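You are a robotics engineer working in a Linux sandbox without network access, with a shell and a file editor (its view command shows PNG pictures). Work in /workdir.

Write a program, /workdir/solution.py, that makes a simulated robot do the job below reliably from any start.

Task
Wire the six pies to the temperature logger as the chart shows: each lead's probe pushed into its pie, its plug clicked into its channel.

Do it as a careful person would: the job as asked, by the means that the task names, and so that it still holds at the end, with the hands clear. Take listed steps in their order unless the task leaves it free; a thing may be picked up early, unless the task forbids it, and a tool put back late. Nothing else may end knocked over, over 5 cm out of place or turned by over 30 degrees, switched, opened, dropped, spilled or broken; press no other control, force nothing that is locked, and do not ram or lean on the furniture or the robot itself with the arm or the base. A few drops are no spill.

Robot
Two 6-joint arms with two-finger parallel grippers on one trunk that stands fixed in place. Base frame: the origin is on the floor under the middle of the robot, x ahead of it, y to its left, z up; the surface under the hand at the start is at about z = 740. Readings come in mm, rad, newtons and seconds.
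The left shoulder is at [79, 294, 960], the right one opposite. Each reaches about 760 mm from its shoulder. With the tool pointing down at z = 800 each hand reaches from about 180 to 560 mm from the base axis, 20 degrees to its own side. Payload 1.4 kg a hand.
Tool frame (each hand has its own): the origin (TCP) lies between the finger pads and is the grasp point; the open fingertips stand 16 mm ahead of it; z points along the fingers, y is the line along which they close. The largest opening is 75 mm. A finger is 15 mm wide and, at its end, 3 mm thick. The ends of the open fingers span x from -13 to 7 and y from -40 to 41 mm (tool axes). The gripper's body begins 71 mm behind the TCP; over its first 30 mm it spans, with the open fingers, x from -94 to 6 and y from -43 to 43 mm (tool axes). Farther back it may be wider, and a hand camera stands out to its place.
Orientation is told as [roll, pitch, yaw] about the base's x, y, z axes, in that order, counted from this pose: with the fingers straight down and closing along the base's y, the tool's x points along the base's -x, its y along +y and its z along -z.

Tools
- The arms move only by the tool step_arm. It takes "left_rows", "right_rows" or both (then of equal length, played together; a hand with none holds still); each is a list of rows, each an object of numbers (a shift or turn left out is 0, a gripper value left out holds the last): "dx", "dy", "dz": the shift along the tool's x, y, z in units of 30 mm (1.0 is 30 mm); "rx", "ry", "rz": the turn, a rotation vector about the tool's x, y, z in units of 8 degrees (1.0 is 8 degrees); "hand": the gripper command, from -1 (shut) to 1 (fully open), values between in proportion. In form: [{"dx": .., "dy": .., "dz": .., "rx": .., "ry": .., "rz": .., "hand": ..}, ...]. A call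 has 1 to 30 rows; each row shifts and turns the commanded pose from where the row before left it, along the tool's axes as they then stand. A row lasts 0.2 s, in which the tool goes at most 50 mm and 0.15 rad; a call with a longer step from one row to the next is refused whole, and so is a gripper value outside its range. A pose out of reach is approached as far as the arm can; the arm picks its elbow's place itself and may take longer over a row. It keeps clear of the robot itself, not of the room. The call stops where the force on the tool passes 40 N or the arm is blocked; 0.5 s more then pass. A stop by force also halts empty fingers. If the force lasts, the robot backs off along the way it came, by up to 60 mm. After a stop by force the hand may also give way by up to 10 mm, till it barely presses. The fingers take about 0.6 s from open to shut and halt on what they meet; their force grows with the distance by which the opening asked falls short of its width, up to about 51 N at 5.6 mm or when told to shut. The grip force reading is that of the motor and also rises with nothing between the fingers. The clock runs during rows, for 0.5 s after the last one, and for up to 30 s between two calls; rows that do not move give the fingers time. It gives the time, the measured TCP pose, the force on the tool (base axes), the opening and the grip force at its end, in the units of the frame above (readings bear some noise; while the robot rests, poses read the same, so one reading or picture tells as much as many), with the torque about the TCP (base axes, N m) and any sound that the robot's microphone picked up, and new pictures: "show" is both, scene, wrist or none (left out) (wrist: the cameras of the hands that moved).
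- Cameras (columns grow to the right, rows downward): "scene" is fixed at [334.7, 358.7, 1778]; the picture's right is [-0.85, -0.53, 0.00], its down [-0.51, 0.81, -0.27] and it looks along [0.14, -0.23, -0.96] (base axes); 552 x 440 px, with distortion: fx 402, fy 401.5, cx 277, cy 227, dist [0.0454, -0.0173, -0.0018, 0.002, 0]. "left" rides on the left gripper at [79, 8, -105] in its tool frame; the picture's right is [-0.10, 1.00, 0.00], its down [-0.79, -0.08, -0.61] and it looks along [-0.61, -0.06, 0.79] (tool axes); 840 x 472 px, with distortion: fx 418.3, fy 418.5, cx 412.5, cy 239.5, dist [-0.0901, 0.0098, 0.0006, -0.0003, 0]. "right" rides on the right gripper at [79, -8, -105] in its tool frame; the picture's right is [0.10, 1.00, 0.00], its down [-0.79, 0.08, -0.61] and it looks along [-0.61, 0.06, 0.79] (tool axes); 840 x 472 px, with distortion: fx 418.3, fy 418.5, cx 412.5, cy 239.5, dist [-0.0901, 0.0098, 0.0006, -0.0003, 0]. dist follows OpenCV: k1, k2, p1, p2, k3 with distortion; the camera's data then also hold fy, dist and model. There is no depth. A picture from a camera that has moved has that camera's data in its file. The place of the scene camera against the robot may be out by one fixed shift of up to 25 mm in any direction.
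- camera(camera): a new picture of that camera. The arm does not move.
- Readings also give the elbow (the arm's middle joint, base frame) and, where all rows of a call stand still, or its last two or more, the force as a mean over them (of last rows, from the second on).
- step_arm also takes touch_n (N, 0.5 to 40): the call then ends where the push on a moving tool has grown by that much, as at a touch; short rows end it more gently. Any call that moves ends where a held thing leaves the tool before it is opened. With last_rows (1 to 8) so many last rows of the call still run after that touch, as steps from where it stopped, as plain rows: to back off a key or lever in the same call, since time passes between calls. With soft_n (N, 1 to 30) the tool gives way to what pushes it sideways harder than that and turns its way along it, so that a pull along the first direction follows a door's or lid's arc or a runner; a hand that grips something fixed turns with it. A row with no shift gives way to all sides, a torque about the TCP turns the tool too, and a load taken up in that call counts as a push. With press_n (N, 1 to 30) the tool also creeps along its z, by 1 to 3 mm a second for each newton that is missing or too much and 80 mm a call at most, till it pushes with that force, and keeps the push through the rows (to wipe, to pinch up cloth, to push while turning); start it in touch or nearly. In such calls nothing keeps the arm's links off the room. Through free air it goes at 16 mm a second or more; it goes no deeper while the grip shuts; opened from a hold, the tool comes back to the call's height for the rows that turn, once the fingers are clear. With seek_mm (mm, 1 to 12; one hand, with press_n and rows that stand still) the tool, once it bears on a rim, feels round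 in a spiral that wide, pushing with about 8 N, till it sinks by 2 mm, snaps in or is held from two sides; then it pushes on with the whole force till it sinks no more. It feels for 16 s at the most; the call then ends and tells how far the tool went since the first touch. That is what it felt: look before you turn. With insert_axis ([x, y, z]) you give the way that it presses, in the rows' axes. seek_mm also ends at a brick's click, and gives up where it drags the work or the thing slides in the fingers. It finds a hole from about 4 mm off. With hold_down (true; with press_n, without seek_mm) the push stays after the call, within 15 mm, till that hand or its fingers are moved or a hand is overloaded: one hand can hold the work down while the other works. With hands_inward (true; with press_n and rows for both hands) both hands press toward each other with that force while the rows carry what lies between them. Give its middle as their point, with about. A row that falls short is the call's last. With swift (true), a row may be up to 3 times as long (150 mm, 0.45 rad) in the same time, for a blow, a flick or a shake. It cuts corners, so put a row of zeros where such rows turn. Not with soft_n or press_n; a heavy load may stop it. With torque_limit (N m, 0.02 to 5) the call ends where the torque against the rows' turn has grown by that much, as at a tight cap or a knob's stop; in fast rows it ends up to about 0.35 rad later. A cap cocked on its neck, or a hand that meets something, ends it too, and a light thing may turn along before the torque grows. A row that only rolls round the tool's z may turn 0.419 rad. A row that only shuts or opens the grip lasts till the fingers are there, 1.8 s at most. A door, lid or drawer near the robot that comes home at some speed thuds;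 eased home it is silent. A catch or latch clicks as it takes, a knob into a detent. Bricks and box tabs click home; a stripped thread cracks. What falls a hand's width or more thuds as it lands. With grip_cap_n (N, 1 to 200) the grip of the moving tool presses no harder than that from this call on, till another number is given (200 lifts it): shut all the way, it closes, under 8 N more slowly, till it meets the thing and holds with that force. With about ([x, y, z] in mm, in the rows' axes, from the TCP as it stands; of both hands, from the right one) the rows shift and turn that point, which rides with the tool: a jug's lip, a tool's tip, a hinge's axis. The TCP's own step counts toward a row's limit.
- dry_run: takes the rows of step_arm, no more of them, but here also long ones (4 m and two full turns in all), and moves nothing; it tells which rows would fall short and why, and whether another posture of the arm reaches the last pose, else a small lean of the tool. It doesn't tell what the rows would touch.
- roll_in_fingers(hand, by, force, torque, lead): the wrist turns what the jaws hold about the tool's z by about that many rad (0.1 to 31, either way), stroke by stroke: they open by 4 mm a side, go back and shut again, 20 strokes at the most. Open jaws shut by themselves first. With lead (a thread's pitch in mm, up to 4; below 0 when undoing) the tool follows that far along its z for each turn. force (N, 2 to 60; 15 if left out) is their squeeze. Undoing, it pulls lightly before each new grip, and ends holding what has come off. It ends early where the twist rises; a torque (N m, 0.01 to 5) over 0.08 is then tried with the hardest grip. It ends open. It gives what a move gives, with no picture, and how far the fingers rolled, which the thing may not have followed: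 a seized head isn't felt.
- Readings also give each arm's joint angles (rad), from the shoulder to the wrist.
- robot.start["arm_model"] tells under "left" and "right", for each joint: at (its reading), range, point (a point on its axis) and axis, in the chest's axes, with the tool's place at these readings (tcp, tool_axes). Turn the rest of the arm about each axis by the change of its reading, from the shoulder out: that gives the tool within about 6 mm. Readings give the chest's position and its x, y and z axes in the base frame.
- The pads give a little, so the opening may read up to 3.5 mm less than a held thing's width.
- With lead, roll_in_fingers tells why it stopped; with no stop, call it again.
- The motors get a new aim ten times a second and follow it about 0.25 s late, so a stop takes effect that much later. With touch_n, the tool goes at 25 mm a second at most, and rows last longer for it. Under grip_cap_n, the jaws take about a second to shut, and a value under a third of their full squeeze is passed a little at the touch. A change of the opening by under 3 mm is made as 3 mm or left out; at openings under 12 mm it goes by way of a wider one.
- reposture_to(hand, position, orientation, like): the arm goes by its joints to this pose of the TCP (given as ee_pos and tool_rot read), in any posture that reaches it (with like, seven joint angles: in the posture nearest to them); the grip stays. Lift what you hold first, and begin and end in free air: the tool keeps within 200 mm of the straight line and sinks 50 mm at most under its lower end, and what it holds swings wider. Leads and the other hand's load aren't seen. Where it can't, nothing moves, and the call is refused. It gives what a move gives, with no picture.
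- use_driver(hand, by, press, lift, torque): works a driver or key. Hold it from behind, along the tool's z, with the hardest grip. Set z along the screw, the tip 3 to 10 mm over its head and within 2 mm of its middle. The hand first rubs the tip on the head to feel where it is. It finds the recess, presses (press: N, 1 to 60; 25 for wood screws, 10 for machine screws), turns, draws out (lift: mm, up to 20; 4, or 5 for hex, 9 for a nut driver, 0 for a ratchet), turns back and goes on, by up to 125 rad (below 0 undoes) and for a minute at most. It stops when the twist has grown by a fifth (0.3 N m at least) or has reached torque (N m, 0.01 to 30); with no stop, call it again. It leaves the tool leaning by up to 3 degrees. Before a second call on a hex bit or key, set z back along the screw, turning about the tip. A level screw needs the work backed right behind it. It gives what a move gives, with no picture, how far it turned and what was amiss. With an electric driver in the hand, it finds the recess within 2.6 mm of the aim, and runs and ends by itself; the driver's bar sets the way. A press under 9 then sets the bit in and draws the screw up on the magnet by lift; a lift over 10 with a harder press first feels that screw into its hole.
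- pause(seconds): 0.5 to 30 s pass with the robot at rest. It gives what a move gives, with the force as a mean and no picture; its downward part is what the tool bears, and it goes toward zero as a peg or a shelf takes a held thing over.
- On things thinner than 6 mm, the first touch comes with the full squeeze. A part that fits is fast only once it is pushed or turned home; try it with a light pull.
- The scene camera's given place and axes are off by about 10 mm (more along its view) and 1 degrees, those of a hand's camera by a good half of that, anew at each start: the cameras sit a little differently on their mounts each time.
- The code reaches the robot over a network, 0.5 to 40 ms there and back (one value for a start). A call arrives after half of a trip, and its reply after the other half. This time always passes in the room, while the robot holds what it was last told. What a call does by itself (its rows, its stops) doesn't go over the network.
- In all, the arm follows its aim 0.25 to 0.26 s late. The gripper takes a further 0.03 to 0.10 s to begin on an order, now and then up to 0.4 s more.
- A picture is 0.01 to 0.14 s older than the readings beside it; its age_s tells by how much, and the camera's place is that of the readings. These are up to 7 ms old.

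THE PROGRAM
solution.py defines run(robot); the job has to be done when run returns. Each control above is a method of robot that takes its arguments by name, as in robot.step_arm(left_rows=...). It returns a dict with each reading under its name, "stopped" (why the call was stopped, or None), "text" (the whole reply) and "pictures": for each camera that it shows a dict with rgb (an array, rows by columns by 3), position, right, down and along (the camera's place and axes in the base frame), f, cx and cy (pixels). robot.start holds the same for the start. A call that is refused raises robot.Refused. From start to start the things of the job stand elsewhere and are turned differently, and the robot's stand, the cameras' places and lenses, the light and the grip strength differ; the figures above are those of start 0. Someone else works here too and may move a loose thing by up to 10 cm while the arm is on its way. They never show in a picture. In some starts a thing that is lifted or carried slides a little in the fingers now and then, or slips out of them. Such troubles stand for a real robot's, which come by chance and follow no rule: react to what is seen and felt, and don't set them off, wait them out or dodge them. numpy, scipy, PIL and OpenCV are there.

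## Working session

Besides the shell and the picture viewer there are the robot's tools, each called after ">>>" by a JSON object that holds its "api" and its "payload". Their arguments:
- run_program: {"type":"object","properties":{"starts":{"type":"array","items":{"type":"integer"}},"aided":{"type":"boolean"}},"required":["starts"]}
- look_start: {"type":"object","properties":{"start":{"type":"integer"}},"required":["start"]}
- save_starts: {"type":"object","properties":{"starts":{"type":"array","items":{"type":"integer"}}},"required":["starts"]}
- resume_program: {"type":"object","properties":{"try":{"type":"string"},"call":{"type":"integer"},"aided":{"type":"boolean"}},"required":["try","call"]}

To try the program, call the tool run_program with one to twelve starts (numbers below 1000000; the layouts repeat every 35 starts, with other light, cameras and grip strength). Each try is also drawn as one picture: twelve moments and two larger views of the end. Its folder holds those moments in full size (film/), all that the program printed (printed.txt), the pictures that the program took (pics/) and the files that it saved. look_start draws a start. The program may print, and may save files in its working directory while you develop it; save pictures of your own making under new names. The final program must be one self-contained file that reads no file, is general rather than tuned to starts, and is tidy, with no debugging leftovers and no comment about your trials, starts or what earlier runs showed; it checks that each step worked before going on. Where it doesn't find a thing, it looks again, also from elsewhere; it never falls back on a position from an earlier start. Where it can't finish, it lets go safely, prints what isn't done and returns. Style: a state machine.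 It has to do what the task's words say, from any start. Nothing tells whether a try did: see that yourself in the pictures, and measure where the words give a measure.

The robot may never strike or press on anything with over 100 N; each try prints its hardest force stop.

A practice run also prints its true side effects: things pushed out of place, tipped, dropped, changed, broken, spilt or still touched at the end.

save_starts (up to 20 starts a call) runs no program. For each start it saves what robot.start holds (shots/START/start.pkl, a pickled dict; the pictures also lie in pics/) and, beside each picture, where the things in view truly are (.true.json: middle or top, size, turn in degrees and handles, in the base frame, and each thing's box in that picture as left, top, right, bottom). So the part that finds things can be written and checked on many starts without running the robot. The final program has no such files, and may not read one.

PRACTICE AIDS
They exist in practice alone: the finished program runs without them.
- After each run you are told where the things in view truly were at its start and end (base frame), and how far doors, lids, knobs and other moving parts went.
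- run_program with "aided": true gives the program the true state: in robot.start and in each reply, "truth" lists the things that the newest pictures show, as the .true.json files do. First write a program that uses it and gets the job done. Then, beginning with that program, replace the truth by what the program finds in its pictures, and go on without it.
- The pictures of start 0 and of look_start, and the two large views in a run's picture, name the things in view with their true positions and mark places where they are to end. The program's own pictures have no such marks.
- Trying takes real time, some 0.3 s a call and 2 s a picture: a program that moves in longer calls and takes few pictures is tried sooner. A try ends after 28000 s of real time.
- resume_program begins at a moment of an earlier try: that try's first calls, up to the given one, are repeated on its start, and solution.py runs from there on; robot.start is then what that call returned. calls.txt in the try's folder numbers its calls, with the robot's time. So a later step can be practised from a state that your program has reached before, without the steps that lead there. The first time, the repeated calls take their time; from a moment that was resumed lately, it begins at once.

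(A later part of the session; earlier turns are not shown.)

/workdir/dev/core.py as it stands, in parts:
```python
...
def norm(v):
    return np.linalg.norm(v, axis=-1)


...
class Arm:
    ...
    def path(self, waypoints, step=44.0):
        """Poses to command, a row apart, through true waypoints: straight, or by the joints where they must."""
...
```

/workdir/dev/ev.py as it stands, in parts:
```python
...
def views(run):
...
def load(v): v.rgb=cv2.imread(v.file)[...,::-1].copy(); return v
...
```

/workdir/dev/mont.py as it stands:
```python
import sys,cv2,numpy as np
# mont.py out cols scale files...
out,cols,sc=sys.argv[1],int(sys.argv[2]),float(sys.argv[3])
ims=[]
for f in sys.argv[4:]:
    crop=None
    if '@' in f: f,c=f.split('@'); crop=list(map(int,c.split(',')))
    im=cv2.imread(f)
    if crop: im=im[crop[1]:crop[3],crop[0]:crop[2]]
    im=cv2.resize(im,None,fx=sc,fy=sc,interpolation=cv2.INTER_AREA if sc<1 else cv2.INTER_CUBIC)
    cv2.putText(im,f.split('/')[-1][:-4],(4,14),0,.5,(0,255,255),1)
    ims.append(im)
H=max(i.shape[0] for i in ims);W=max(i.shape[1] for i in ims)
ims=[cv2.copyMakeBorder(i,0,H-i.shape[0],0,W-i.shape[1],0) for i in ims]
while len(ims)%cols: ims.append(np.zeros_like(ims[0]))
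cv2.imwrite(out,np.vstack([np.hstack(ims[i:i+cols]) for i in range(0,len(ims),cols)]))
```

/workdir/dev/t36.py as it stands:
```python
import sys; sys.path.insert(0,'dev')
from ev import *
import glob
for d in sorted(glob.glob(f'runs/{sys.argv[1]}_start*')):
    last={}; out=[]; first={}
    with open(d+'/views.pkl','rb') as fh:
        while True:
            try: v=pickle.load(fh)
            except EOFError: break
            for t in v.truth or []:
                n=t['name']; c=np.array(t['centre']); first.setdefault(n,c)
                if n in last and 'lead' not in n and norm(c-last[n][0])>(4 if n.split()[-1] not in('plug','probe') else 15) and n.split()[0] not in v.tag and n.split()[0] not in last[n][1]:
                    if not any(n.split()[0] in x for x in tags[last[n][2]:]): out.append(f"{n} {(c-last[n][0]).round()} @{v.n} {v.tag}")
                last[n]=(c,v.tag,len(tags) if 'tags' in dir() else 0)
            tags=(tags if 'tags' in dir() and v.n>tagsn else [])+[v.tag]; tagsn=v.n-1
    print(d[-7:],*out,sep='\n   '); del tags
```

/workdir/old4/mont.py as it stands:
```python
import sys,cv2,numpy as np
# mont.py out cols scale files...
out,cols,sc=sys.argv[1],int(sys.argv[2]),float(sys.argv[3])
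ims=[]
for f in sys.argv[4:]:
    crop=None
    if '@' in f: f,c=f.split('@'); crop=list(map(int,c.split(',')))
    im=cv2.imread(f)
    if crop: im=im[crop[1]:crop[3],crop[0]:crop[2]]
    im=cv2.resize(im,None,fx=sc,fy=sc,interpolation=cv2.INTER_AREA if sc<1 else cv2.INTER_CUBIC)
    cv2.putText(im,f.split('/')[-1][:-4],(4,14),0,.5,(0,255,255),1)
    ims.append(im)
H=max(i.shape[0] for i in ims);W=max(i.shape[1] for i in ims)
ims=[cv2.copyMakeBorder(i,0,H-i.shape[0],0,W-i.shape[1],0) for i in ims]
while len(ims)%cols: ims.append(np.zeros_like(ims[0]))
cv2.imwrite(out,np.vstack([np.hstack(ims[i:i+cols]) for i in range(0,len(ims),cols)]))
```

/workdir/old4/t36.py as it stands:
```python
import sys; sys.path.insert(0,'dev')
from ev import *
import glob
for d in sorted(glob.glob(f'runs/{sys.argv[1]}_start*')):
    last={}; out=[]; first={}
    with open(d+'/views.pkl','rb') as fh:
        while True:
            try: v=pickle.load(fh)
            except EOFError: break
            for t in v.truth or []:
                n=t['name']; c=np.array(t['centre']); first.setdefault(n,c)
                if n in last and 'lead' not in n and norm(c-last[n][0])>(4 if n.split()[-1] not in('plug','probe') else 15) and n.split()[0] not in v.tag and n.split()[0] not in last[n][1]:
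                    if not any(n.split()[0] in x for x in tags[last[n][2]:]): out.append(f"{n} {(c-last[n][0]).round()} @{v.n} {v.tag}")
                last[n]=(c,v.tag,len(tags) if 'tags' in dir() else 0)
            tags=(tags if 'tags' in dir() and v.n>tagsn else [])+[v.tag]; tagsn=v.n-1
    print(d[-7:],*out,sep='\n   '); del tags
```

```bash
cd /workdir; cat dev/t40.py; for k in 45 47 56; do python3 dev/t40.py 027_start$k 2>&1 | cut -c1-170 | head -34; done
```

```text
import sys; sys.path.insert(0,'dev')
from ev import *
vs=[v for v in views(sys.argv[1]) if v.n<70]
for v in vs:
    if v.logger is None: continue
    load(v)
    px=find_holes(v,'socket',v.logger,(100,170)); pp=find_holes(v,'pie',v.tin,(130,170))
    print(v.n,v.arm,v.tin,v.logger,'\n     S',np.round(v.on_plane(px,SOCKET_Z)[:,:2]).tolist() if len(px) else [],'\n     P',np.round(v.on_plane(pp,PIE_Z)[:,:2].mean(0)) if len(pp)==6 else len(pp))
23 left [388.  152.   -3.3] [538.  152.   -3.3] 
     S [[514.0, 56.0], [514.0, 89.0], [515.0, 122.0], [516.0, 190.0], [516.0, 225.0], [557.0, 172.0], [558.0, 183.0]] 
     P 3
25 left [388.  152.   -3.3] [538.  152.   -3.3] 
     S [[517.0, 121.0], [517.0, 155.0], [518.0, 190.0], [518.0, 225.0], [556.0, 161.0], [559.0, 150.0], [559.0, 172.0], [560.0, 183.0]] 
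     P 3
27 left [388.  152.   -3.3] [515.4 139.4  -1. ] 
     S [[511.0, 60.0], [515.0, 195.0], [516.0, 230.0], [556.0, 188.0]] 
     P 5
29 left [390.  130.9  -2.1] [515.4 139.4  -1. ] 
     S [[524.0, 179.0], [524.0, 215.0], [525.0, 144.0], [564.0, 150.0], [568.0, 139.0], [567.0, 161.0], [567.0, 173.0]] 
     P 5
31 left [389.1 130.1  -2.6] [515.4 139.4  -1. ] 
     S [[533.0, 212.0], [534.0, 31.0]] 
     P [389. 130.]
33 left [389.8 129.5  -2.8] [515.4 139.4  -1. ] 
     S [[532.0, 32.0], [532.0, 67.0], [532.0, 103.0], [532.0, 139.0], [532.0, 174.0], [533.0, 210.0], [573.0, 144.0], [577.0, 132.0], [577.0, 155.0], [577.0, 167.0], [582
     P 4
35 left [388.8 128.3  -2.9] [515.4 139.4  -1. ] 
     S [[527.0, 35.0], [528.0, 70.0], [528.0, 105.0], [528.0, 141.0], [528.0, 176.0], [528.0, 212.0], [571.0, 135.0], [572.0, 157.0], [571.0, 168.0]] 
     P [387. 131.]
37 left [383.8 128.3  -2.9] [515.4 139.4  -1. ] 
     S [[525.0, 35.0], [525.0, 69.0], [525.0, 105.0], [525.0, 140.0], [525.0, 175.0], [525.0, 211.0], [569.0, 134.0], [569.0, 156.0], [569.0, 168.0]] 
     P 5
39 left [383.7 126.1  -2.8] [515.4 139.4  -1. ] 
     S [[521.0, 208.0], [521.0, 66.0], [521.0, 102.0], [521.0, 137.0], [521.0, 172.0], [522.0, 31.0], [535.0, 135.0], [535.0, 29.0], [535.0, 64.0], [560.0, 143.0], [563.0
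     P 5
41 left [383.8 125.4  -2.8] [515.4 139.4  -1. ] 
     S [[525.0, 207.0], [526.0, 171.0], [527.0, 135.0], [530.0, 26.0], [541.0, 132.0], [544.0, 23.0], [567.0, 141.0], [569.0, 164.0], [570.0, 129.0], [570.0, 152.0]] 
     P [385. 125.]
43 left [384.1 124.9  -3.1] [515.4 139.4  -1. ] 
     S [[527.0, 133.0], [527.0, 169.0], [527.0, 205.0], [527.0, 25.0], [527.0, 61.0], [527.0, 97.0], [542.0, 22.0], [567.0, 138.0], [570.0, 149.0], [570.0, 161.0], [590.0
     P 3
45 left [385.4 127.3  -2.7] [523.7 143.6   0.1] 
21 left [423.1  31.8  -2.1] [573.1  31.8  -2.1] 
     S [[567.0, -68.0], [569.0, -32.0], [577.0, 76.0], [579.0, 111.0], [619.0, 64.0]] 
     P 4
23 left [423.1  31.8  -2.1] [573.1  31.8  -2.1] 
     S [[571.0, -33.0], [573.0, 3.0], [576.0, 39.0], [578.0, 75.0], [616.0, 41.0], [619.0, 29.0], [620.0, 52.0], [621.0, 64.0], [623.0, 12.0]] 
     P 4
25 left [423.1  31.8  -2.1] [572.1  18.7  -4.2] 
     S [[574.0, 40.0], [576.0, 75.0], [579.0, 110.0], [618.0, 52.0], [619.0, 64.0]] 
     P 5
27 left [436.7  54.3   1.6] [586.1  50.6  -0.4] 
     S [[573.0, 2.0], [574.0, 37.0], [574.0, 71.0], [575.0, 106.0], [576.0, 141.0], [613.0, 76.0], [616.0, 65.0], [616.0, 87.0], [616.0, 98.0], [620.0, 48.0]] 
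     P 4
29 left [442.2  49.4  -0.5] [591.6  40.5  -2.7] 
     S [[594.0, 59.0], [596.0, 95.0], [597.0, 132.0], [640.0, 74.0], [640.0, 86.0]] 
     P [443.  50.]
31 left [441.7  49.3  -1. ] [591.   39.1  -3.3] 
     S [[582.0, -39.0], [585.0, -5.0], [588.0, 30.0], [590.0, 65.0], [593.0, 100.0], [596.0, 135.0], [632.0, 57.0], [634.0, 79.0], [635.0, 90.0], [636.0, 40.0]] 
     P 4
33 left [436.6  39.8  -1.2] [586.3  29.1  -3.6] 
     S [[591.0, -56.0], [592.0, -19.0], [594.0, 17.0], [596.0, 53.0], [598.0, 89.0], [638.0, 56.0], [641.0, 44.0], [642.0, 67.0]] 
     P [443.  44.]
35 left [432.3  39.6  -1.8] [581.9  27.2  -4.1] 
     S [[570.0, -57.0], [573.0, -22.0], [576.0, 13.0], [579.0, 48.0], [582.0, 83.0], [621.0, 39.0], [623.0, 61.0], [623.0, 73.0], [625.0, 22.0]] 
     P 3
37 left [429.5  34.8  -1.7] [578.9  22.9  -4. ] 
     S [[576.0, -76.0], [577.0, -38.0], [579.0, -1.0], [581.0, 37.0], [583.0, 73.0], [584.0, 110.0], [595.0, 32.0], [621.0, 39.0], [624.0, 27.0], [625.0, 50.0], [626.0, 6
     P 4
39 left [426.4  32.   -2.4] [575.7  18.2  -4.7] 
     S [[571.0, -39.0], [574.0, -3.0], [577.0, 34.0], [579.0, 70.0], [581.0, 106.0], [587.0, -44.0], [597.0, -37.0], [602.0, 64.0], [618.0, 35.0], [621.0, 24.0], [622.0, 
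     P 5
41 left [422.   27.8  -3.5] [570.8  11.3  -5.8] 
     S [[564.0, -80.0], [567.0, -43.0], [570.0, -7.0], [573.0, 30.0], [577.0, 66.0], [580.0, 102.0], [615.0, 31.0], [618.0, 19.0], [620.0, 42.0], [621.0, 53.0], [622.0, 1
     P 2
43 left [419.9  23.9  -4. ] [568.6   6.2  -6.2] 
21 left [374.1  34.8   2. ] [524.1  34.8   2. ] 
     S [[509.0, 108.0], [512.0, 73.0], [521.0, -32.0], [525.0, -68.0], [554.0, 46.0], [555.0, 69.0], [556.0, 58.0]] 
     P 3
23 left [374.1  34.8   2. ] [524.1  34.8   2. ] 
     S [[514.0, 73.0], [517.0, 38.0], [520.0, 2.0], [524.0, -33.0], [557.0, 69.0], [558.0, 57.0], [560.0, 36.0], [567.0, 19.0]] 
     P 4
25 left [374.1  34.8   2. ] [524.1  34.8   2. ] 
     S [[513.0, 110.0], [516.0, 75.0], [520.0, 40.0], [523.0, 4.0], [527.0, -31.0], [560.0, 71.0], [561.0, 60.0], [563.0, 38.0], [620.0, 31.0]] 
     P 4
27 left [374.1  34.8   2. ] [524.1  34.8   2. ] 
     S [[512.0, 110.0], [515.0, 75.0], [522.0, 5.0], [525.0, -30.0], [529.0, -65.0], [558.0, 72.0], [560.0, 60.0]] 
     P 4
29 left [374.1  34.8   2. ] [515.9  33.5   5.4] 
     S [[508.0, 114.0], [511.0, 79.0], [514.0, 44.0], [553.0, 52.0], [555.0, 75.0], [556.0, 64.0]] 
     P 5
31 left [389.3  34.5   3.2] [530.8  35.7   6.6] 
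     S [[518.0, 120.0], [522.0, 85.0], [526.0, 49.0], [531.0, 14.0], [565.0, 59.0], [566.0, 82.0], [567.0, 71.0], [570.0, 48.0]] 
     P 5
33 left [389.4  30.8   1. ] [531.   26.7   4.4] 
     S [[523.0, 118.0], [526.0, 82.0], [571.0, 77.0]] 
     P 5
35 left [386.   32.8  -0.3] [527.4  25.6   3.1] 
     S [[522.0, 116.0], [524.0, 80.0], [526.0, 44.0], [527.0, 8.0], [529.0, -28.0], [531.0, -64.0], [567.0, 51.0], [569.0, 74.0], [570.0, 62.0], [571.0, 40.0], [577.0, 23
     P 5
37 left [383.7  33.2  -1.4] [525.1  23.4   2. ] 
     S [[524.0, 78.0], [525.0, 42.0], [526.0, 6.0], [528.0, -29.0], [529.0, -65.0], [565.0, 49.0], [568.0, 72.0], [569.0, 38.0], [568.0, 60.0]] 
     P [385.  34.]
39 left [383.2  33.7  -2.3] [524.4  21.6   1.1] 
     S [[522.0, 111.0], [522.0, 76.0], [523.0, 4.0], [523.0, 40.0], [524.0, -66.0], [524.0, -31.0], [567.0, 35.0], [567.0, 57.0], [567.0, 68.0]] 
     P 3
41 left [380.3  31.3  -2.7] [521.3  18.3   0.8] 
     S [[516.0, 111.0], [517.0, 40.0], [516.0, 75.0], [517.0, -30.0], [517.0, 5.0], [518.0, -66.0], [531.0, -66.0], [556.0, 46.0], [560.0, 35.0], [560.0, 57.0], [560.0, 6
     P 4
43 left [379.7  31.2  -2.7] [520.7  18.1   0.8] 
```

```bash
cd /workdir; sed -n 196,317p dev/p1_geom.py
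```

```text
        self.dist = np.array(picture.get("dist", np.zeros(5)), float)
        self.pos = np.array(picture["position"], float)
        self.R = orthonormal([picture["right"], picture["down"], picture["along"]])

    def pixels(self, local):
        z = np.maximum(local[..., 2], 1e-3)
        x, y = local[..., 0] / z, local[..., 1] / z
        r2 = np.minimum(x * x + y * y, 2.5)
        k1, k2, p1, p2, k3 = self.dist
        gain = 1 + r2 * (k1 + r2 * (k2 + r2 * k3))
        return np.stack([x * gain + 2 * p1 * x * y + p2 * (r2 + 2 * x * x),
                         y * gain + p1 * (r2 + 2 * y * y) + 2 * p2 * x * y], -1) * self.focal + self.centre

    def project(self, points):
        return self.pixels((np.asarray(points, float) - self.pos) @ self.R)

    def inside(self, uv, border=1):
        size = np.array(self.rgb.shape[1::-1])
        return np.all((uv >= border) & (uv <= size - 1 - border), -1)

    def rays(self, uv):
        K = np.array([[self.focal[0], 0, self.centre[0]], [0, self.focal[1], self.centre[1]], [0, 0, 1]])
        xy = cv2.undistortPoints(np.array(uv, float).reshape(-1, 1, 2), K, self.dist).reshape(-1, 2)
        return unit(np.c_[xy, np.ones(len(xy))] @ self.R.T).reshape(np.shape(uv)[:-1] + (3,))

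    def on_plane(self, uv, z):
        rays = self.rays(uv)
        return self.pos + rays * ((z - self.pos[2]) / rays[..., 2])[..., None]

    def sample(self, points, image=None):
        """The picture's values at a 2-D array of points, and which of them are in view."""
        uv = self.project(points).astype(np.float32)
        image = self.rgb if image is None else image
        return cv2.remap(image, uv[..., 0], uv[..., 1], cv2.INTER_LINEAR), self.inside(uv)


def silhouette(view, parts):
    """Where a picture shows convex parts, given by their corners."""
    mask = np.zeros(view.rgb.shape[:2], np.uint8)
    for corners in parts:
        if np.min((corners - view.pos) @ view.R[:, 2]) > 5:
            cv2.fillConvexPoly(mask, cv2.convexHull(np.int32(np.round(view.project(corners)))), 1)
    return mask


def box_corners(low, high):
    return np.array(list(itertools.product(*zip(low, high))), float)


def box_distance(points, low, high):
    """Distance of points from a box; below 0 inside it."""
    outside = np.maximum(low - points, points - high)
    return norm(np.maximum(outside, 0)) + np.minimum(outside.max(-1), 0)


def ring_kernel(inner, outer):
    n = int(outer) + 1
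    radius = np.hypot(*np.mgrid[-n:n + 1, -n:n + 1])
    return ((radius >= inner) & (radius <= outer)).astype(np.uint8)


def find_holes(view, kind, middle, half):
    """Pixels of the round holes of pies (grey on crust) or sockets (dark on white) in a patch."""
    step = .7
    z = PIE_Z if kind == "pie" else SOCKET_Z
    grid = plane_grid(middle[0] - half[0], middle[0] + half[0], middle[1] - half[1], middle[1] + half[1], z, step)
    image, seen = view.sample(grid)
    red, green, blue = cv2.split(cv2.GaussianBlur(image.astype(np.float32) + 3, (0, 0), .6 / step))
    warmth = (red - blue) / (red + blue)
    if kind == "pie":
        level, fits, kernel = red - blue, seen & (warmth > .2), ring_kernel(4.8 / step, 8 / step)
    else:
        level, fits, kernel = green, seen & (warmth < .22) & (green > 45), ring_kernel(5.3 / step, 6.3 / step)
    around = cv2.erode(level * fits, kernel)
    score = (around - level) / np.maximum(cv2.dilate(level, kernel), 5) * (around > 8)
    n = int(4.5 / step)
    offsets = np.stack(np.mgrid[-n:n + 1, -n:n + 1], -1)
    holes = []
    for i, j in np.argwhere((score == cv2.dilate(score, np.ones((11, 11)))) & (score > .2)):
        if n <= i < score.shape[0] - n and n <= j < score.shape[1] - n:
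            depth = (around[i, j] - level[i - n:i + n + 1, j - n:j + n + 1]) / (around[i, j] - level[i, j])
            weight = np.clip(depth - .25, 0, .5) * (norm(offsets) <= n)
            if 2 * step * np.sqrt(np.sum(weight > .25) / np.pi) > 2.9:
                holes.append(grid[i, j] + np.r_[step * np.tensordot(weight, offsets) / weight.sum(), 0])
    return view.project(np.reshape(holes, (-1, 3)))


def match_pattern(model, found, reach, warp, tolerance):
    """Pairs {model index: found index} under the best shift (up to reach) and turn or scale (up to warp)."""
    model, found = model[:, 0] + 1j * model[:, 1], found[:, 0] + 1j * found[:, 1]
    best, pairs = 0, {}
    for i, j in itertools.combinations(range(len(model)), 2):
        factor = (found[:, None] - found[None]) / (model[i] - model[j])
        for a, b in np.argwhere(np.abs(factor - 1) < warp):
            moved = (model - model[i]) * factor[a, b] + found[a]
            shift = abs(moved.mean() - model.mean())
            gaps = np.abs(moved[:, None] - found[None])
            near = gaps.min(1) < tolerance
            score = near.sum() - gaps.min(1)[near].sum() / tolerance / 3 - .4 * shift / reach
            if shift < reach and score > best:
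                best, pairs = score, {k: gaps[k].argmin() for k in np.flatnonzero(near)}
    return pairs


def find_fingertip(rgb, guess):
    """Pixel of the tip of a dark finger that points up the picture near guess, or None."""
    x0, y0 = int(guess[0]) - 50, int(guess[1]) - 55
    patch = cv2.GaussianBlur(rgb[y0:y0 + 135, x0:x0 + 100, 0].astype(np.float32), (0, 0), .7)
    patch = cv2.resize(patch, None, fx=4, fy=4, interpolation=cv2.INTER_CUBIC)
    dark, light = np.percentile(patch[-120:], 12), np.median(patch[:240])
    mask = cv2.morphologyEx((patch < .55 * dark + .45 * light).astype(np.uint8), cv2.MORPH_OPEN, np.ones((7, 7)))
    count, labels, stats, _ = cv2.connectedComponentsWithStats(mask)
    rooted = [i for i in range(1, count) if stats[i, 1] + stats[i, 3] == mask.shape[0]]
    if not rooted or light < 1.8 * dark:
        return None
    mask = labels == max(rooted, key=lambda i: stats[i, 4])
    width = mask.sum(1) / 4
    top = np.argmax(width >= 3)
    if top < 8 or top + 100 >= len(width) or not (8 < width[top + 40] < 21 and 14 < width[top + 100] < 40):
        return None
    column = np.nonzero(mask[top + 8:top + 20])[1].mean()
    return np.array([x0, y0]) + (np.array([column, top]) + .5) / 4 - .5
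```

```bash
cd /workdir; for k in 35 41 45 46 47 48 50 51 56 61 62 69; do echo "== $k"; grep -h "TROUBLE" runs/027_start$k/log.txt | cut -c1-120; done; grep -n -B22 "logger is not where" runs/027_start35/log.txt | cut -c1-180 | head -60
```

```text
== 35
[193 173] TROUBLE the tip does not find its hole
[317 300] TROUBLE the logger is not where it was
[671 628] TROUBLE the tip does not find its hole
[838 783] TROUBLE the tip does not find its hole
[979 921] TROUBLE the right arm has not followed its commands
== 41
[305 279] TROUBLE a pose is out of the left arm's reach
[767 702] TROUBLE the blue plug is not found
[797 730] TROUBLE the blue plug is not found
[962 879] TROUBLE the blue plug is not found
[992 907] TROUBLE the blue plug is not found
== 45
[168 150] TROUBLE the hand has no room over the hole
[626 557] TROUBLE the green plug does not snap in
[1055 928] TROUBLE the tip does not find its hole
== 46
== 47
[240 218] TROUBLE the black plug does not snap in
[963 871] TROUBLE the tip does not find its hole
== 48
[269 252] TROUBLE the white probe does not snap in
[392 372] TROUBLE the held white plug is not seen from the side
[742 682] TROUBLE the green plug does not snap in
[868 791] TROUBLE the green plug does not snap in
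== 50
== 51
[413 368] TROUBLE the green probe does not snap in
[1028 918] TROUBLE the tip does not find its hole
== 56
== 61
== 62
[437 394] TROUBLE the blue probe does not snap in
== 69
[852 787] TROUBLE the tip does not find its hole
[995 926] TROUBLE the tip does not find its hole
208-[297 275] in hand [-0.  -0.3 10.1] swing 90.1 skew -1.5 farther 4.0 q0.83 seen0.78 w10.4 needle 0.00
209-[297 275] STATE black_plug_swing cpu17
210-[297 275] swings [-2.0, -2.0, -2.0, -2.0, -2.0, -2.0, -2.0, -2.0, -2.0, 1.0, 0.9, 0.5, 0.0] 48 51.6 56
211-[297 275] meeting [-10. 190.  35.  20.] room 0.50
212-[300 281] watch [-2.2 -1.3  9.3] swing 88.3 q0.70 seen1.00 w10.4
213-[301 282] nudge left asked 12.5 left [ 0.   0.6 -1.1] F [-0.5 -1.1  1.5]
214-[303 286] nudge left asked 28.0 left [  1.    8.5 -14.2] F [ 0.  -2.2  1. ]
215-[304 286] watch [-1.4 -2.   8.6] swing 73.5 q0.68 seen1.00 w11.5
216-[304 286] aim 61 lead 8.0 lever 3.7 slid [ 0.8 -0.7 -0.7] [ 0.  -2.2  1. ] 5.0
217-[305 287] nudge left asked 21.8 left [  1.3   7.2 -11.6] F [-1.  -0.4  1.2]
218-[306 287] watch [-1.1 -2.6  7.8] swing 57.1 q0.65 seen1.00 w11.1
219-[306 287] aim 56 lead 11.1 lever 3.3 slid [ 1.1 -1.3 -1.4] [-1.  -0.4  1.2] 4.4
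220-[307 288] nudge left asked 15.7 left [  2.4   7.6 -10.5] F [-2.  -0.6  2.3]
221-[308 288] watch [ 0.1 -3.3  7.6] swing 51.9 q0.67 seen1.00 w11.5
222-[308 288] aim 52 lead 11.4 lever 3.1 slid [ 2.3 -2.  -1.6] [-2.  -0.6  2.3] 5.0
223-[310 291] nudge left asked 13.9 left [-0.3 -0.6  1.5] F [-0.5  0.8 -1.5]
224-[311 291] watch [ 0.5 -3.9  7.1] swing 53.3 q0.64 seen1.00 w10.4
225-[312 295] STATE black_plug_hover cpu18
226-[312 295] stance [50.6  0. ] merit 0.79
227-[315 298] in hand [ 0.7 -0.3  9.2] swing 55.7 skew -0.5 farther 3.2 q0.86 seen0.79 w10.4 needle 1.00
228-[315 298] holes 7 {6: [-1.2, -0.2]}
229-[317 300] match logger [-4.9 -8.8 -3. ] 0.34 here 0.00
230:[317 300] TROUBLE the logger is not where it was
```

```bash
cd /workdir; ls runs/027_start35/pics | sed -n 1,3p; python3 - <<'E'
import sys; sys.path.insert(0,'dev')
from ev import *
for v in views('027_start35'):
    if v.n in (315,317): 
        load(v); cv2.imwrite(f'tmp/v{v.n}.png',v.rgb[...,::-1]); print(v.n,v.pos,v.logger)
E
python3 dev/mont.py tmp/m.png 2 1 tmp/v315.png tmp/v317.png; grep -n -B14 "not followed" runs/027_start35/log.txt | cut -c1-180; grep -n -B8 "out of the left" runs/027_start41/log.txt | cut -c1-180;  grep -n -B22 "no room over" runs/027_start45/log.txt | cut -c1-180
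```

```text
000_left.json
000_left.png
000_right.json
315 [493.9  30.1 880. ] [571.4  84.3   0.2]
317 [ 377.8  -96.9 1028.3] [571.4  84.3   0.2]
812-[968 910] watch [-16.2  -0.2  14.1] swing 62.8 q0.56 seen1.00 w11.1
813-[968 910] aim 37 lead 32.0 lever 11.3 slid [-3.6  0.3 -0.4] [-3.4  5.1  2. ] 6.2
814-[969 912] nudge right asked 51.1 left [ 26.4 -33.2 -25.5] F [-3.9  4.1  1.8]
815-[970 912] watch [-15.8  -0.5  12.8] swing 60.1 q0.58 seen1.00 w11.1
816-[970 912] aim 36 lead 38.0 lever 10.8 slid [-3.2 -0.  -1.8] [-3.9  4.1  1.8] 6.0
817-[971 914] nudge right asked 55.5 left [ 28.9 -36.3 -26. ] F [-4.7  5.   1.5]
818-[972 914] watch [-16.6  -0.8  13.3] swing 60.8 q0.57 seen1.00 w11.1
819-[972 914] aim 35 lead 44.0 lever 11.4 slid [-3.9 -0.3 -1.3] [-4.7  5.   1.5] 6.0
820-[973 916] nudge right asked 58.8 left [ 29.7 -36.2 -24.7] F [-3.2  4.6  1.9]
821-[974 916] watch [-17.7  -1.5  12.4] swing 57.7 q0.46 seen1.00 w11.5
822-[974 916] aim 35 lead 50.0 lever 13.6 slid [-5.1 -1.  -2.2] [-3.2  4.6  1.9] 4.3
823-[976 919] nudge right asked 23.9 left [-5.6  3.2 -0.6] F [0.1 0.2 1.4]
824-[977 919] watch [-21.   -1.6   8.7] swing 60.4 q0.49 seen1.00 w10.4
825-[978 920] nudge right asked 7.9 left [-2.5  0.5 -4.1] F [-0.3  0.4  1. ]
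826:[979 921] TROUBLE the right arm has not followed its commands
218-[301 275] at table [0.1 0.6 0. ] table 740.8 lifted 0.0
219-[302 276] gripped 10.4
220-[304 278] in hand [ 0.5  0.  10.1] swing 90.7 skew 1.1 farther 1.6 q0.50 seen0.79 w10.4 needle 0.41
221-[304 278] STATE white_plug_swing cpu19
222-[304 278] swings [-2.0, -2.0, -2.0, -2.0, -2.0, -2.0, -2.0, -2.0, 1.0, 1.0, 1.0, 0.6, 0.3] 45 51.3 59
223-[304 278] meeting [-10. 190.  35.  20.] room 0.51
224-[305 279] RESYNC right None [  57.5 -114.5  -49. ]
225-[305 279] RESYNC left None [-75.9 303.9 -15.9]
226:[305 279] TROUBLE a pose is out of the left arm's reach
93-[160 141] aim 64 lead 8.0 lever 5.3 slid [-1.4 -0.3  1.2] [-0.5  0.8  1.9] 6.0
94-[161 143] nudge left asked 15.6 left [ 0.7  5.1 -7.4] F [ 0.  -0.4  1.1]
95-[162 143] watch [1.1 0.8 4.6] swing 61.0 q0.56 seen1.00 w11.3
96-[162 143] aim 59 lead 10.2 lever 5.2 slid [-1.9 -0.4  0.6] [ 0.  -0.4  1.1] 4.5
97-[163 144] nudge left asked 10.7 left [-0.   4.6 -6.3] F [-0.1 -0.4  1.2]
98-[164 144] watch [2.7 0.9 2.4] swing 44.8 q0.65 seen1.00 w11.3
99-[164 144] aim 56 lead 10.8 lever 5.0 slid [-0.3 -0.2 -1.6] [-0.1 -0.4  1.2] 3.9
100-[166 146] nudge left asked 12.3 left [1.3 0.5 1. ] F [-0.3 -0.6 -1.5]
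101-[167 146] watch [3.  0.6 2.2] swing 44.9 q0.51 seen1.00 w10.4
102-[168 150] STATE black_plug_hover cpu11
103-[168 150] stance [7.7 0. ] merit -2.00
104-[168 150] stance [ 7.7 -2.5] merit -2.00
105-[168 150] stance [7.7 2.5] merit -2.00
106-[168 150] stance [ 7.7 -4.5] merit -2.00
107-[168 150] stance [7.7 4.5] merit -2.00
108-[168 150] stance [17.7  0. ] merit -2.00
109-[168 150] stance [17.7 -2.5] merit -2.00
110-[168 150] stance [17.7  2.5] merit -2.00
111-[168 150] stance [17.7 -4.5] merit -2.00
112-[168 150] stance [17.7  4.5] merit -2.00
113-[168 150] stance [27.7  0. ] merit -2.00
114-[168 150] stance [27.7 -2.5] merit -2.00
115:[168 150] TROUBLE the hand has no room over the hole
```

View /workdir/tmp/m.png

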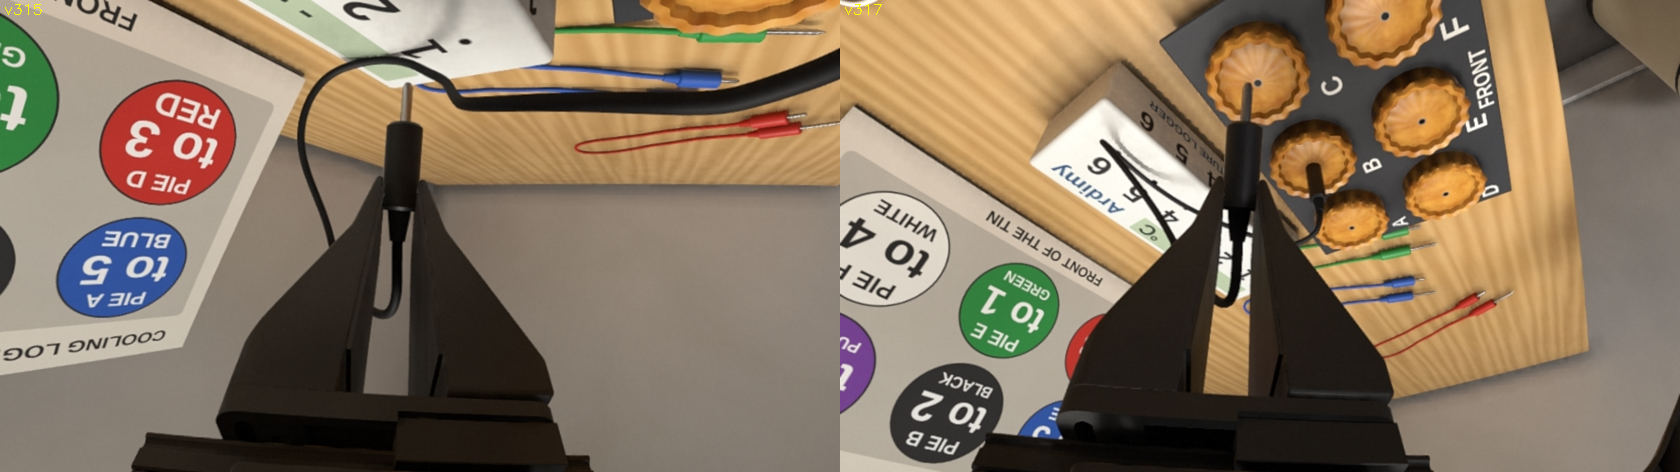

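```bash
cd /workdir; awk '$1>=302 && $1<=312' runs/027_start41/trace.txt | cut -c1-420; sed -n 205,224p runs/027_start41/log.txt | cut -c1-170; sed -n 84,92p runs/027_start45/log.txt | cut -c1-170
```

```text
302 276.1 step_arm {'right_rows': 1, 'grip_cap_n': 200} [504.6, -187.3, 756.2] F[-0.6, -0.2, 0.7] w10.4 g56.8 stops so far: 1
303 277.8 step_arm {'right_rows': 6} [494.5, -194.7, 846.8] F[-4.8, -1.4, -0.5] w10.4 g56.2 stops so far: 1
304 277.8 camera {'camera': 'right'}
305 279.1 step_arm {'right_rows': 18, 'left_rows': 18} [264.3, 309.8, 953.4] F[1.1, -0.4, 0.3] w0.0 g43.9 [489.7, -197.9, 885.9] F[-7.6, -3.4, -1.3] w10.4 g56.9 stops so far: 1
306 279.1 camera {'camera': 'right'}
307 280.2 step_arm {'right_rows': 2} [490.0, -197.9, 886.2] F[-1.0, -1.6, -0.8] w10.4 g56.7 stops so far: 1
308 281.5 step_arm {'left_rows': 4} [255.8, 349.6, 954.1] F[2.5, -0.2, 1.1] w0.0 g43.8 stops so far: 1
309 282.2 step_arm {'right_rows': 1, 'grip_cap_n': 200} [490.0, -198.0, 886.2] F[-1.1, -0.3, -0.5] w10.4 g56.9 stops so far: 1
310 283.6 step_arm {'right_rows': 4} [446.2, -228.0, 921.1] F[4.7, 1.7, 1.8] w10.3 g56.8 stops so far: 1
311 286.8 step_arm {'right_rows': 13} [502.6, -192.8, 776.8] F[-4.8, -0.9, 0.6] w10.3 g57.7 stops so far: 1
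312 287.5 step_arm {'right_rows': 1, 'grip_cap_n': 3} [504.2, -193.4, 774.7] F[-5.1, -0.9, 0.0] w11.2 g6.6 stops so far: 1
[292 268] ends white | plug [ 513.3 -202.1  745.9] 89 q0.69 s0.99 l0.49 f1.00 True
[292 268] STATE white_plug_approach cpu18 [504.0, -202.0, 746.0] 90
[292 268] grasp plan [0. 0.] gap 80 room 0.40 cost 0
[295 270] level q0.78 pitched 9 q0.77
[295 270] refit [-0.9 -3.7  0. ] 88.6 q0.78 seen1.00
[295 270] STATE white_plug_pick cpu19
[295 270] landing [18.5 18.5] [11. 11.]
[297 272] level q0.75 pitched 15 q0.72
[297 272] refit [-0.1  3.4  0. ] 88.2 q0.75 seen0.76
[298 273] nudge right asked 20.8 left [ 0.3  0.7 -2.3] F [-0.8 -0.4  1.2]
[299 274] nudge right asked 8.4 left [0.2 0.4 0. ] F [ 0.3 -0.3  0.4]
[300 275] nudge right asked 6.0 left [-0.5  1.2 -3.8] F [-0.5  0.3  2. ]
[301 275] refit [ 0.  -1.3  0.8] 88.7 q0.64 seen1.00
[301 275] at table [0.1 0.6 0. ] table 740.8 lifted 0.0
[302 276] gripped 10.4
[304 278] in hand [ 0.5  0.  10.1] swing 90.7 skew 1.1 farther 1.6 q0.50 seen0.79 w10.4 needle 0.41
[304 278] STATE white_plug_swing cpu19
[304 278] swings [-2.0, -2.0, -2.0, -2.0, -2.0, -2.0, -2.0, -2.0, 1.0, 1.0, 1.0, 0.6, 0.3] 45 51.3 59
[304 278] meeting [-10. 190.  35.  20.] room 0.51
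[305 279] RESYNC right None [  57.5 -114.5  -49. ]
[151 130] gripped 10.7
[153 132] in hand [ 3.   1.2 10.5] swing 96.6 skew -0.1 farther -1.7 q0.57 seen0.84 w10.6 needle 0.00
[153 132] STATE black_plug_swing cpu10
[153 132] swings [-2.0, -2.0, -2.0, -2.0, -2.0, -2.0, -2.0, -2.0, -2.0, -2.0, -0.1, 0.6, 0.2] 54 56.25 59
[153 132] meeting [-10. 190.  35.  20.] room 0.44
[156 138] watch [3.1 1.1 4. ] swing 87.7 q0.51 seen1.00 w10.7
[157 139] nudge left asked 9.5 left [-0.8 -1.8 -1.2] F [ 0.3 -0.6  3.3]
[159 141] nudge left asked 25.4 left [ 1.4  6.  -8.9] F [-0.5  0.8  1.9]
[160 141] watch [1.6 0.8 5.2] swing 72.6 q0.48 seen1.00 w11.2
```

```bash
cd /workdir; grep -h -c . runs/027_start41/printed.txt; grep "RESYNC" runs/02[57]_start*/log.txt | grep None | cut -c1-140 | head -30; grep -h "^305\|^ *305" runs/027_start41/calls.txt | cut -c1-300; ls runs/027_start41
```

```text
6
runs/025_start8/log.txt:[742 761] RESYNC left None [-17.4  11.6 -11.4]
runs/027_start35/log.txt:[540 510] RESYNC right None [ -5.4  -6.3 -19.1]
runs/027_start41/log.txt:[305 279] RESYNC right None [  57.5 -114.5  -49. ]
runs/027_start41/log.txt:[305 279] RESYNC left None [-75.9 303.9 -15.9]
runs/027_start41/log.txt:[762 698] RESYNC left None [ 6.7 24.2  0.4]
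runs/027_start41/log.txt:[792 725] RESYNC left None [ 7.7 23.8 -0.9]
runs/027_start41/log.txt:[957 875] RESYNC left None [ 7.6 23.7 -0.5]
runs/027_start41/log.txt:[987 902] RESYNC left None [ 6.7 23.7  0.1]
runs/027_start45/log.txt:[634 565] RESYNC left None [-12.8   0.6 -17.3]
runs/027_start47/log.txt:[244 221] RESYNC right None [137.7  94.9  -6.3]
runs/027_start47/log.txt:[474 440] RESYNC right None [ -1.8   0.2 -20.5]
runs/027_start47/log.txt:[556 515] RESYNC right None [21.   3.9  2.9]
runs/027_start47/log.txt:[557 516] RESYNC right None [-21.6  -6.7  23.5]
runs/027_start56/log.txt:[544 502] RESYNC left None [ -6.9   5.7 -20.6]
runs/027_start62/log.txt:[259 240] RESYNC left None [ -8.1   1.6 -18.7]
runs/027_start62/log.txt:[613 554] RESYNC left None [ -8.2   3.3 -20. ]
runs/027_start69/log.txt:[343 324] RESYNC right None [ -8.4  -2.4 -25.7]
305 279.1 s step_arm
calls.txt
ck
dbg
film
film.png
log.txt
pics
printed.txt
solution.py
trace.txt
views.pkl
```

```bash
cd /workdir; grep -n "STATE blue_p\|STATE green_p\|STATE red_p\|ends blue" runs/027_start41/log.txt | cut -c1-150 | sed -n 1,60p; ls runs/027_start41/dbg | grep ends | tail -50 | tr '\n' ' '
```

```text
420:[525 490] STATE green_plug_seek cpu31
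423:[529 493] STATE green_plug_approach cpu32 [368.0, 333.0, 746.0] 90
426:[532 495] STATE green_plug_pick cpu32
436:[541 502] STATE green_plug_swing cpu32
476:[575 535] STATE green_plug_hover cpu33
480:[578 537] STATE green_plug_enter cpu33
498:[596 553] STATE green_plug_push cpu34
506:[609 561] STATE green_plug_release cpu34
508:[614 567] STATE green_probe_seek cpu34
511:[618 570] STATE green_probe_approach cpu34 [408.0, 384.0, 746.0] 90
514:[621 572] STATE green_probe_pick cpu35
525:[631 580] STATE green_probe_swing cpu35
547:[650 603] STATE green_probe_hover cpu36
551:[653 605] STATE green_probe_enter cpu36
560:[661 612] STATE green_probe_push cpu37
567:[672 618] STATE green_probe_release cpu37
569:[677 624] STATE blue_probe_seek cpu37
570:[679 626] ends blue | probe [455.1 423.5 745.9] -39 q0.67 s1.11 l0.22 f1.00 True
571:[681 628] ends blue | probe [453.7 425.2 745.9] -39 q0.69 s1.11 l0.22 f1.00 True
572:[681 628] STATE blue_probe_approach cpu37 [432.0, 436.0, 746.0] 90
576:[684 630] STATE blue_probe_pick cpu38
588:[694 638] STATE blue_probe_swing cpu38
610:[713 659] STATE blue_probe_hover cpu39
618:[721 665] STATE blue_probe_enter cpu40
627:[729 671] STATE blue_probe_push cpu40
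636:[744 680] STATE blue_probe_release cpu40
638:[749 686] STATE blue_plug_seek cpu40
639:[751 688] ends blue
640:[753 689] ends blue
641:[755 690] ends blue
642:[757 692] ends blue
643:[759 694] ends blue
644:[761 696] ends blue
646:[763 698] ends blue
647:[765 700] ends blue
648:[767 702] ends blue
650:[767 702] STATE blue_plug_recover cpu43 [459.0, 234.0, 749.0] 73
651:[769 703] STATE blue_plug_retreat cpu43
657:[779 714] STATE blue_plug_seek cpu44
658:[781 715] ends blue
659:[783 716] ends blue
660:[785 718] ends blue
661:[787 719] ends blue
662:[789 721] ends blue
663:[791 723] ends blue
665:[793 725] ends blue
666:[795 728] ends blue
667:[797 730] ends blue
669:[797 730] STATE blue_plug_recover cpu47 [459.0, 234.0, 749.0] 73
670:[799 731] STATE blue_plug_retreat cpu47
676:[809 742] STATE red_probe_seek cpu48
679:[813 745] STATE red_probe_approach cpu49 [350.0, 519.0, 746.0] 90
682:[816 746] STATE red_probe_pick cpu49
693:[826 754] STATE red_probe_swing cpu49
712:[843 776] STATE red_probe_hover cpu50
720:[851 782] STATE red_probe_enter cpu51
729:[859 788] STATE red_probe_push cpu51
739:[876 799] STATE red_probe_release cpu51
741:[881 804] STATE red_plug_seek cpu51
744:[885 808] STATE red_plug_approach cpu52 [387.0, 365.0, 746.0] 90
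0453_ends.png 0455_ends.png 0457_ends.png 0459_ends.png 0527_ends.png 0529_ends.png 0616_ends.png 0618_ends.png 0679_ends.png 0681_ends.png 0751_ends.png 0753_ends.png 0755_ends.png 0757_ends.png 0759_ends.png 0761_ends.png 0763_ends.png 0765_ends.png 0767_ends.png 0781_ends.png 0783_ends.png 0785_ends.png 0787_ends.png 0789_ends.png 0791_ends.png 0793_ends.png 0795_ends.png 0797_ends.png 0811_ends.png 0813_ends.png 0883_ends.png 0885_ends.png 0946_ends.png 0948_ends.png 0950_ends.png 0952_ends.png 0954_ends.png 0956_ends.png 0958_ends.png 0960_ends.png 0962_ends.png 0976_ends.png 0978_ends.png 0980_ends.png 0982_ends.png 0984_ends.png 0986_ends.png 0988_ends.png 0990_ends.png 0992_ends.png 
```

```bash
cd /workdir; python3 dev/mont.py tmp/m.png 2 1 runs/027_start41/dbg/{0751,0755,0681,0765}_ends.png; sed -n 1,295p dev/p3_ends.py | sed -n '/^def lying_ends/,$p'; sed -n '/^class Sight/,/^def /p' dev/p3_ends.py | head -70
```

```text
def lying_ends(sight, kinds, middle, half, z=AXIS_Z):
    """The ends that lie level in a patch, the clearest first."""
    ends = filter(None, (end_at(sight, kinds, *blob) for blob in likely_bodies(sight, middle, half, z)))
    ends = sorted(ends, key=lambda end: -end.score)
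    return [end for k, end in enumerate(ends) if all(norm(end.middle - other.middle) > 11 for other in ends[:k])]


def near_held(held):
    """Placing near a held end, in the tool frame: along it, across it, toward a finger, swung and skewed."""
    sideways = np.array([0.0, 1, 0])
    across = unit(np.cross(sideways, held.axis))

    def place(x):
        axis = unit(about_y(2 * x[:, 3]) @ held.axis + .04 * x[:, 4:] * sideways)
        return End(held.kind, held.grip + x[:, :3] @ [held.axis, across, sideways] + GRIP_TO_FRONT[held.kind] * axis, axis)
    return place
class Sight:
    """A view in which ends of one colour are sought, leaving out what lies behind the given convex parts.

    An end is sought among those that place(x) gives for stacks of parameters x, scaled to about a mm.
    Of its outline, only what lies less than `back` behind the front face is used."""

    def __init__(self, view, colour, hidden=(), back=50.0):
        self.view, self.back = view, back
        self.image = cv2.GaussianBlur(view.rgb.astype(np.float32), (0, 0), .7)
        self.logs = np.log(self.image + 15) @ np.float32(2 * np.eye(3) - 1 / 3)     # tints count double
        ratio = against_wood(self.image, view.wood)
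        tint, brightness = ratio[..., [0, 2]] - ratio[..., [1]], ratio.mean(-1)
        distance = {name: norm(tint - np.float32(centre)) for name, centre in TINTS.items()}

        def share(*names):
            nearest = lambda inside: np.min([d for name, d in distance.items() if (name in names) == inside], 0)
            return ramp((nearest(False) - nearest(True)) / .3)

        self.neutral = share("grey", "wood", "crust")
        if colour == "white":
            self.own = share("grey") * ramp((brightness - .1) / .2)
        elif colour == "black":
            sheen = 2.6 * np.clip(tint[..., 1] - tint[..., 0], 0, .52) ** 2
            self.own = share("grey", "wood") * ramp((sheen - .72 - brightness) / .2)
        else:
            self.own = share(colour)
        self.bare = share("wood", "crust") * ramp((brightness + .65) / .25) * ramp((.4 - brightness) / .2)
        self.ratio = ratio  # dev
        self.shown = 1 - np.float32(silhouette(view, hidden))
        self.layers = np.dstack([self.logs, self.own])

    def table(self, kind):
        return OUTLINES[kind][OUTLINES[kind][:, 0] > -self.back]

    def outline(self, end):
        """Points of the outline of a stack of ends, their outward directions, and their weights where in view."""
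        along, across, bulge, out_along, out_across, weight = self.table(end.kind).T[..., None]
        axis = end.axis[:, None]
        points = end.front[:, None] + along * axis
        sideways = np.cross(unit(points - self.view.pos), axis)
        sine = np.clip(norm(sideways), .35, 1)[..., None]
        points = points + (bulge * np.sqrt(1 - sine ** 2) * axis + across * sideways) / sine
        shown, seen = self.view.sample(points, self.shown)
        return points, (out_along * axis + out_across * sideways) / sine, weight[:, 0] * shown * seen

    def quality(self, end):
        """How well the picture shows the outlines of a stack of ends, from 0 to 1, and the share of them in view."""
        points, outward, weight = self.outline(end)
        table = self.table(end.kind)
        inner, outer = (self.view.sample(points + sign * outward, self.layers)[0] for sign in (-1, 1))
        body, side = table[:, 0] < 0, np.int32(table[:, 1] > 0)
        votes = weight[:, None] * (body & (side == [[0], [1]])) + 1e-6
        paint = (votes @ inner / votes.sum(-1, keepdims=True))[:, side]
        unlike = lambda a, b: 1 - 1 / (1 + np.sum((a - b)[..., :3] ** 2, -1) / .12)
        edge = unlike(inner, outer)
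        painted = np.maximum(unlike(outer, paint) - unlike(inner, paint), inner[..., 3] - outer[..., 3])
        value = np.where(table[:, 0] <= 0, (edge + painted) * (.3 + .2 * inner[..., 3]), edge)
        seen = weight.sum(1) / table[:, 5].sum()
        return np.sum(value * weight, 1) / table[:, 5].sum() / (.7 * seen + .3), seen

    def search(self, place, spans):
        """The best parameters on a grid of unit steps, and their quality."""
        trials = np.array(list(itertools.product(*[np.arange(-n, n + 1.0) for n in spans])))
        scores = self.quality(place(trials))[0] - .03 * np.sum((trials / np.maximum(spans, 1)) ** 2, 1)
        return trials[scores.argmax()], scores.max()

    def refine(self, place, x, spread):
        """The end near place(x) whose outline lies on the picture's edges; spread is how far from 0 x may be."""
        for reach in (1.4, 1.0, .8):
            points, outward, weight = (part[0] for part in self.outline(place(x[None])))
```

View /workdir/tmp/m.png

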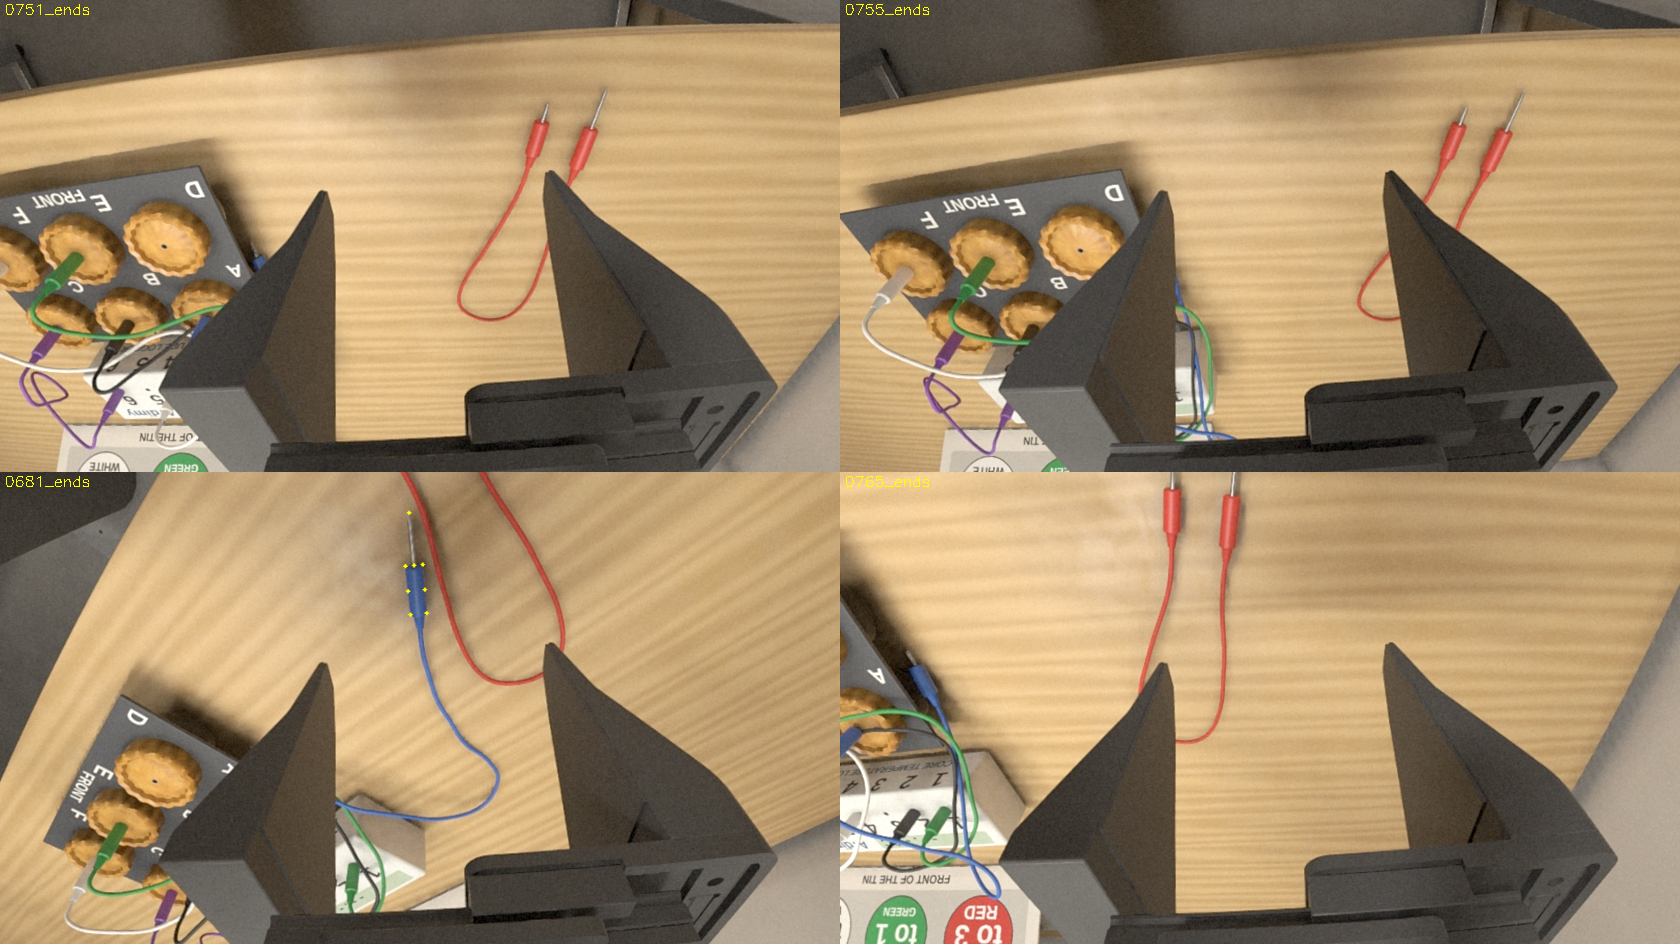

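```bash
cd /workdir; python3 - <<'E'
import sys; sys.path.insert(0,'dev')
from ev import *
last={}
for v in views('027_start41'):
    for t in v.truth or []:
        if t['name'] in('blue plug','blue probe','green probe','green plug'):
            c=np.array(t['centre'])
            if t['name'] not in last or norm(c-last[t['name']])>12 and 'blue' in t['name']: print(v.n,v.tag,t['name'],c,t.get('tilt'))
            last[t['name']]=c
    if v.n>690: break
E
python3 dev/t36.py 027 | cut -c1-200 | head -40
```

```text
3 survey blue probe [436. 446. 746.] 90
3 survey blue plug [461. 417. 746.] 90
3 survey green probe [343. 362. 746.] 90
3 survey green plug [368. 333. 746.] 90
544 green_plug_swing blue plug [477. 357. 746.] 88
578 green_plug_hover blue plug [547. 291. 747.] 87
631 green_probe_pick blue plug [526. 308. 751.] 68
634 green_probe_swing blue plug [507. 274. 751.] 68
653 green_probe_hover blue plug [468. 233. 755.] 56
start35
start41
   blue plug [ 16. -60.   0.] @544 green_plug_swing
   blue plug [ 70. -66.   1.] @578 green_plug_hover
   blue plug [-22.  16.   4.] @631 green_probe_pick
   blue plug [-19. -34.   0.] @634 green_probe_swing
   blue plug [-37. -42.  -1.] @653 green_probe_hover
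start45
start46
   black plug [-42.  62.   0.] @529 green_probe_swing
   white plug [-36.  62.   0.] @529 green_probe_swing
start47
start48
   white probe [81. 74.  9.] @165 black_plug_hover
   white plug [ 78. 106.   3.] @165 black_plug_hover
start50
start51
start56
start61
start62
start69
```

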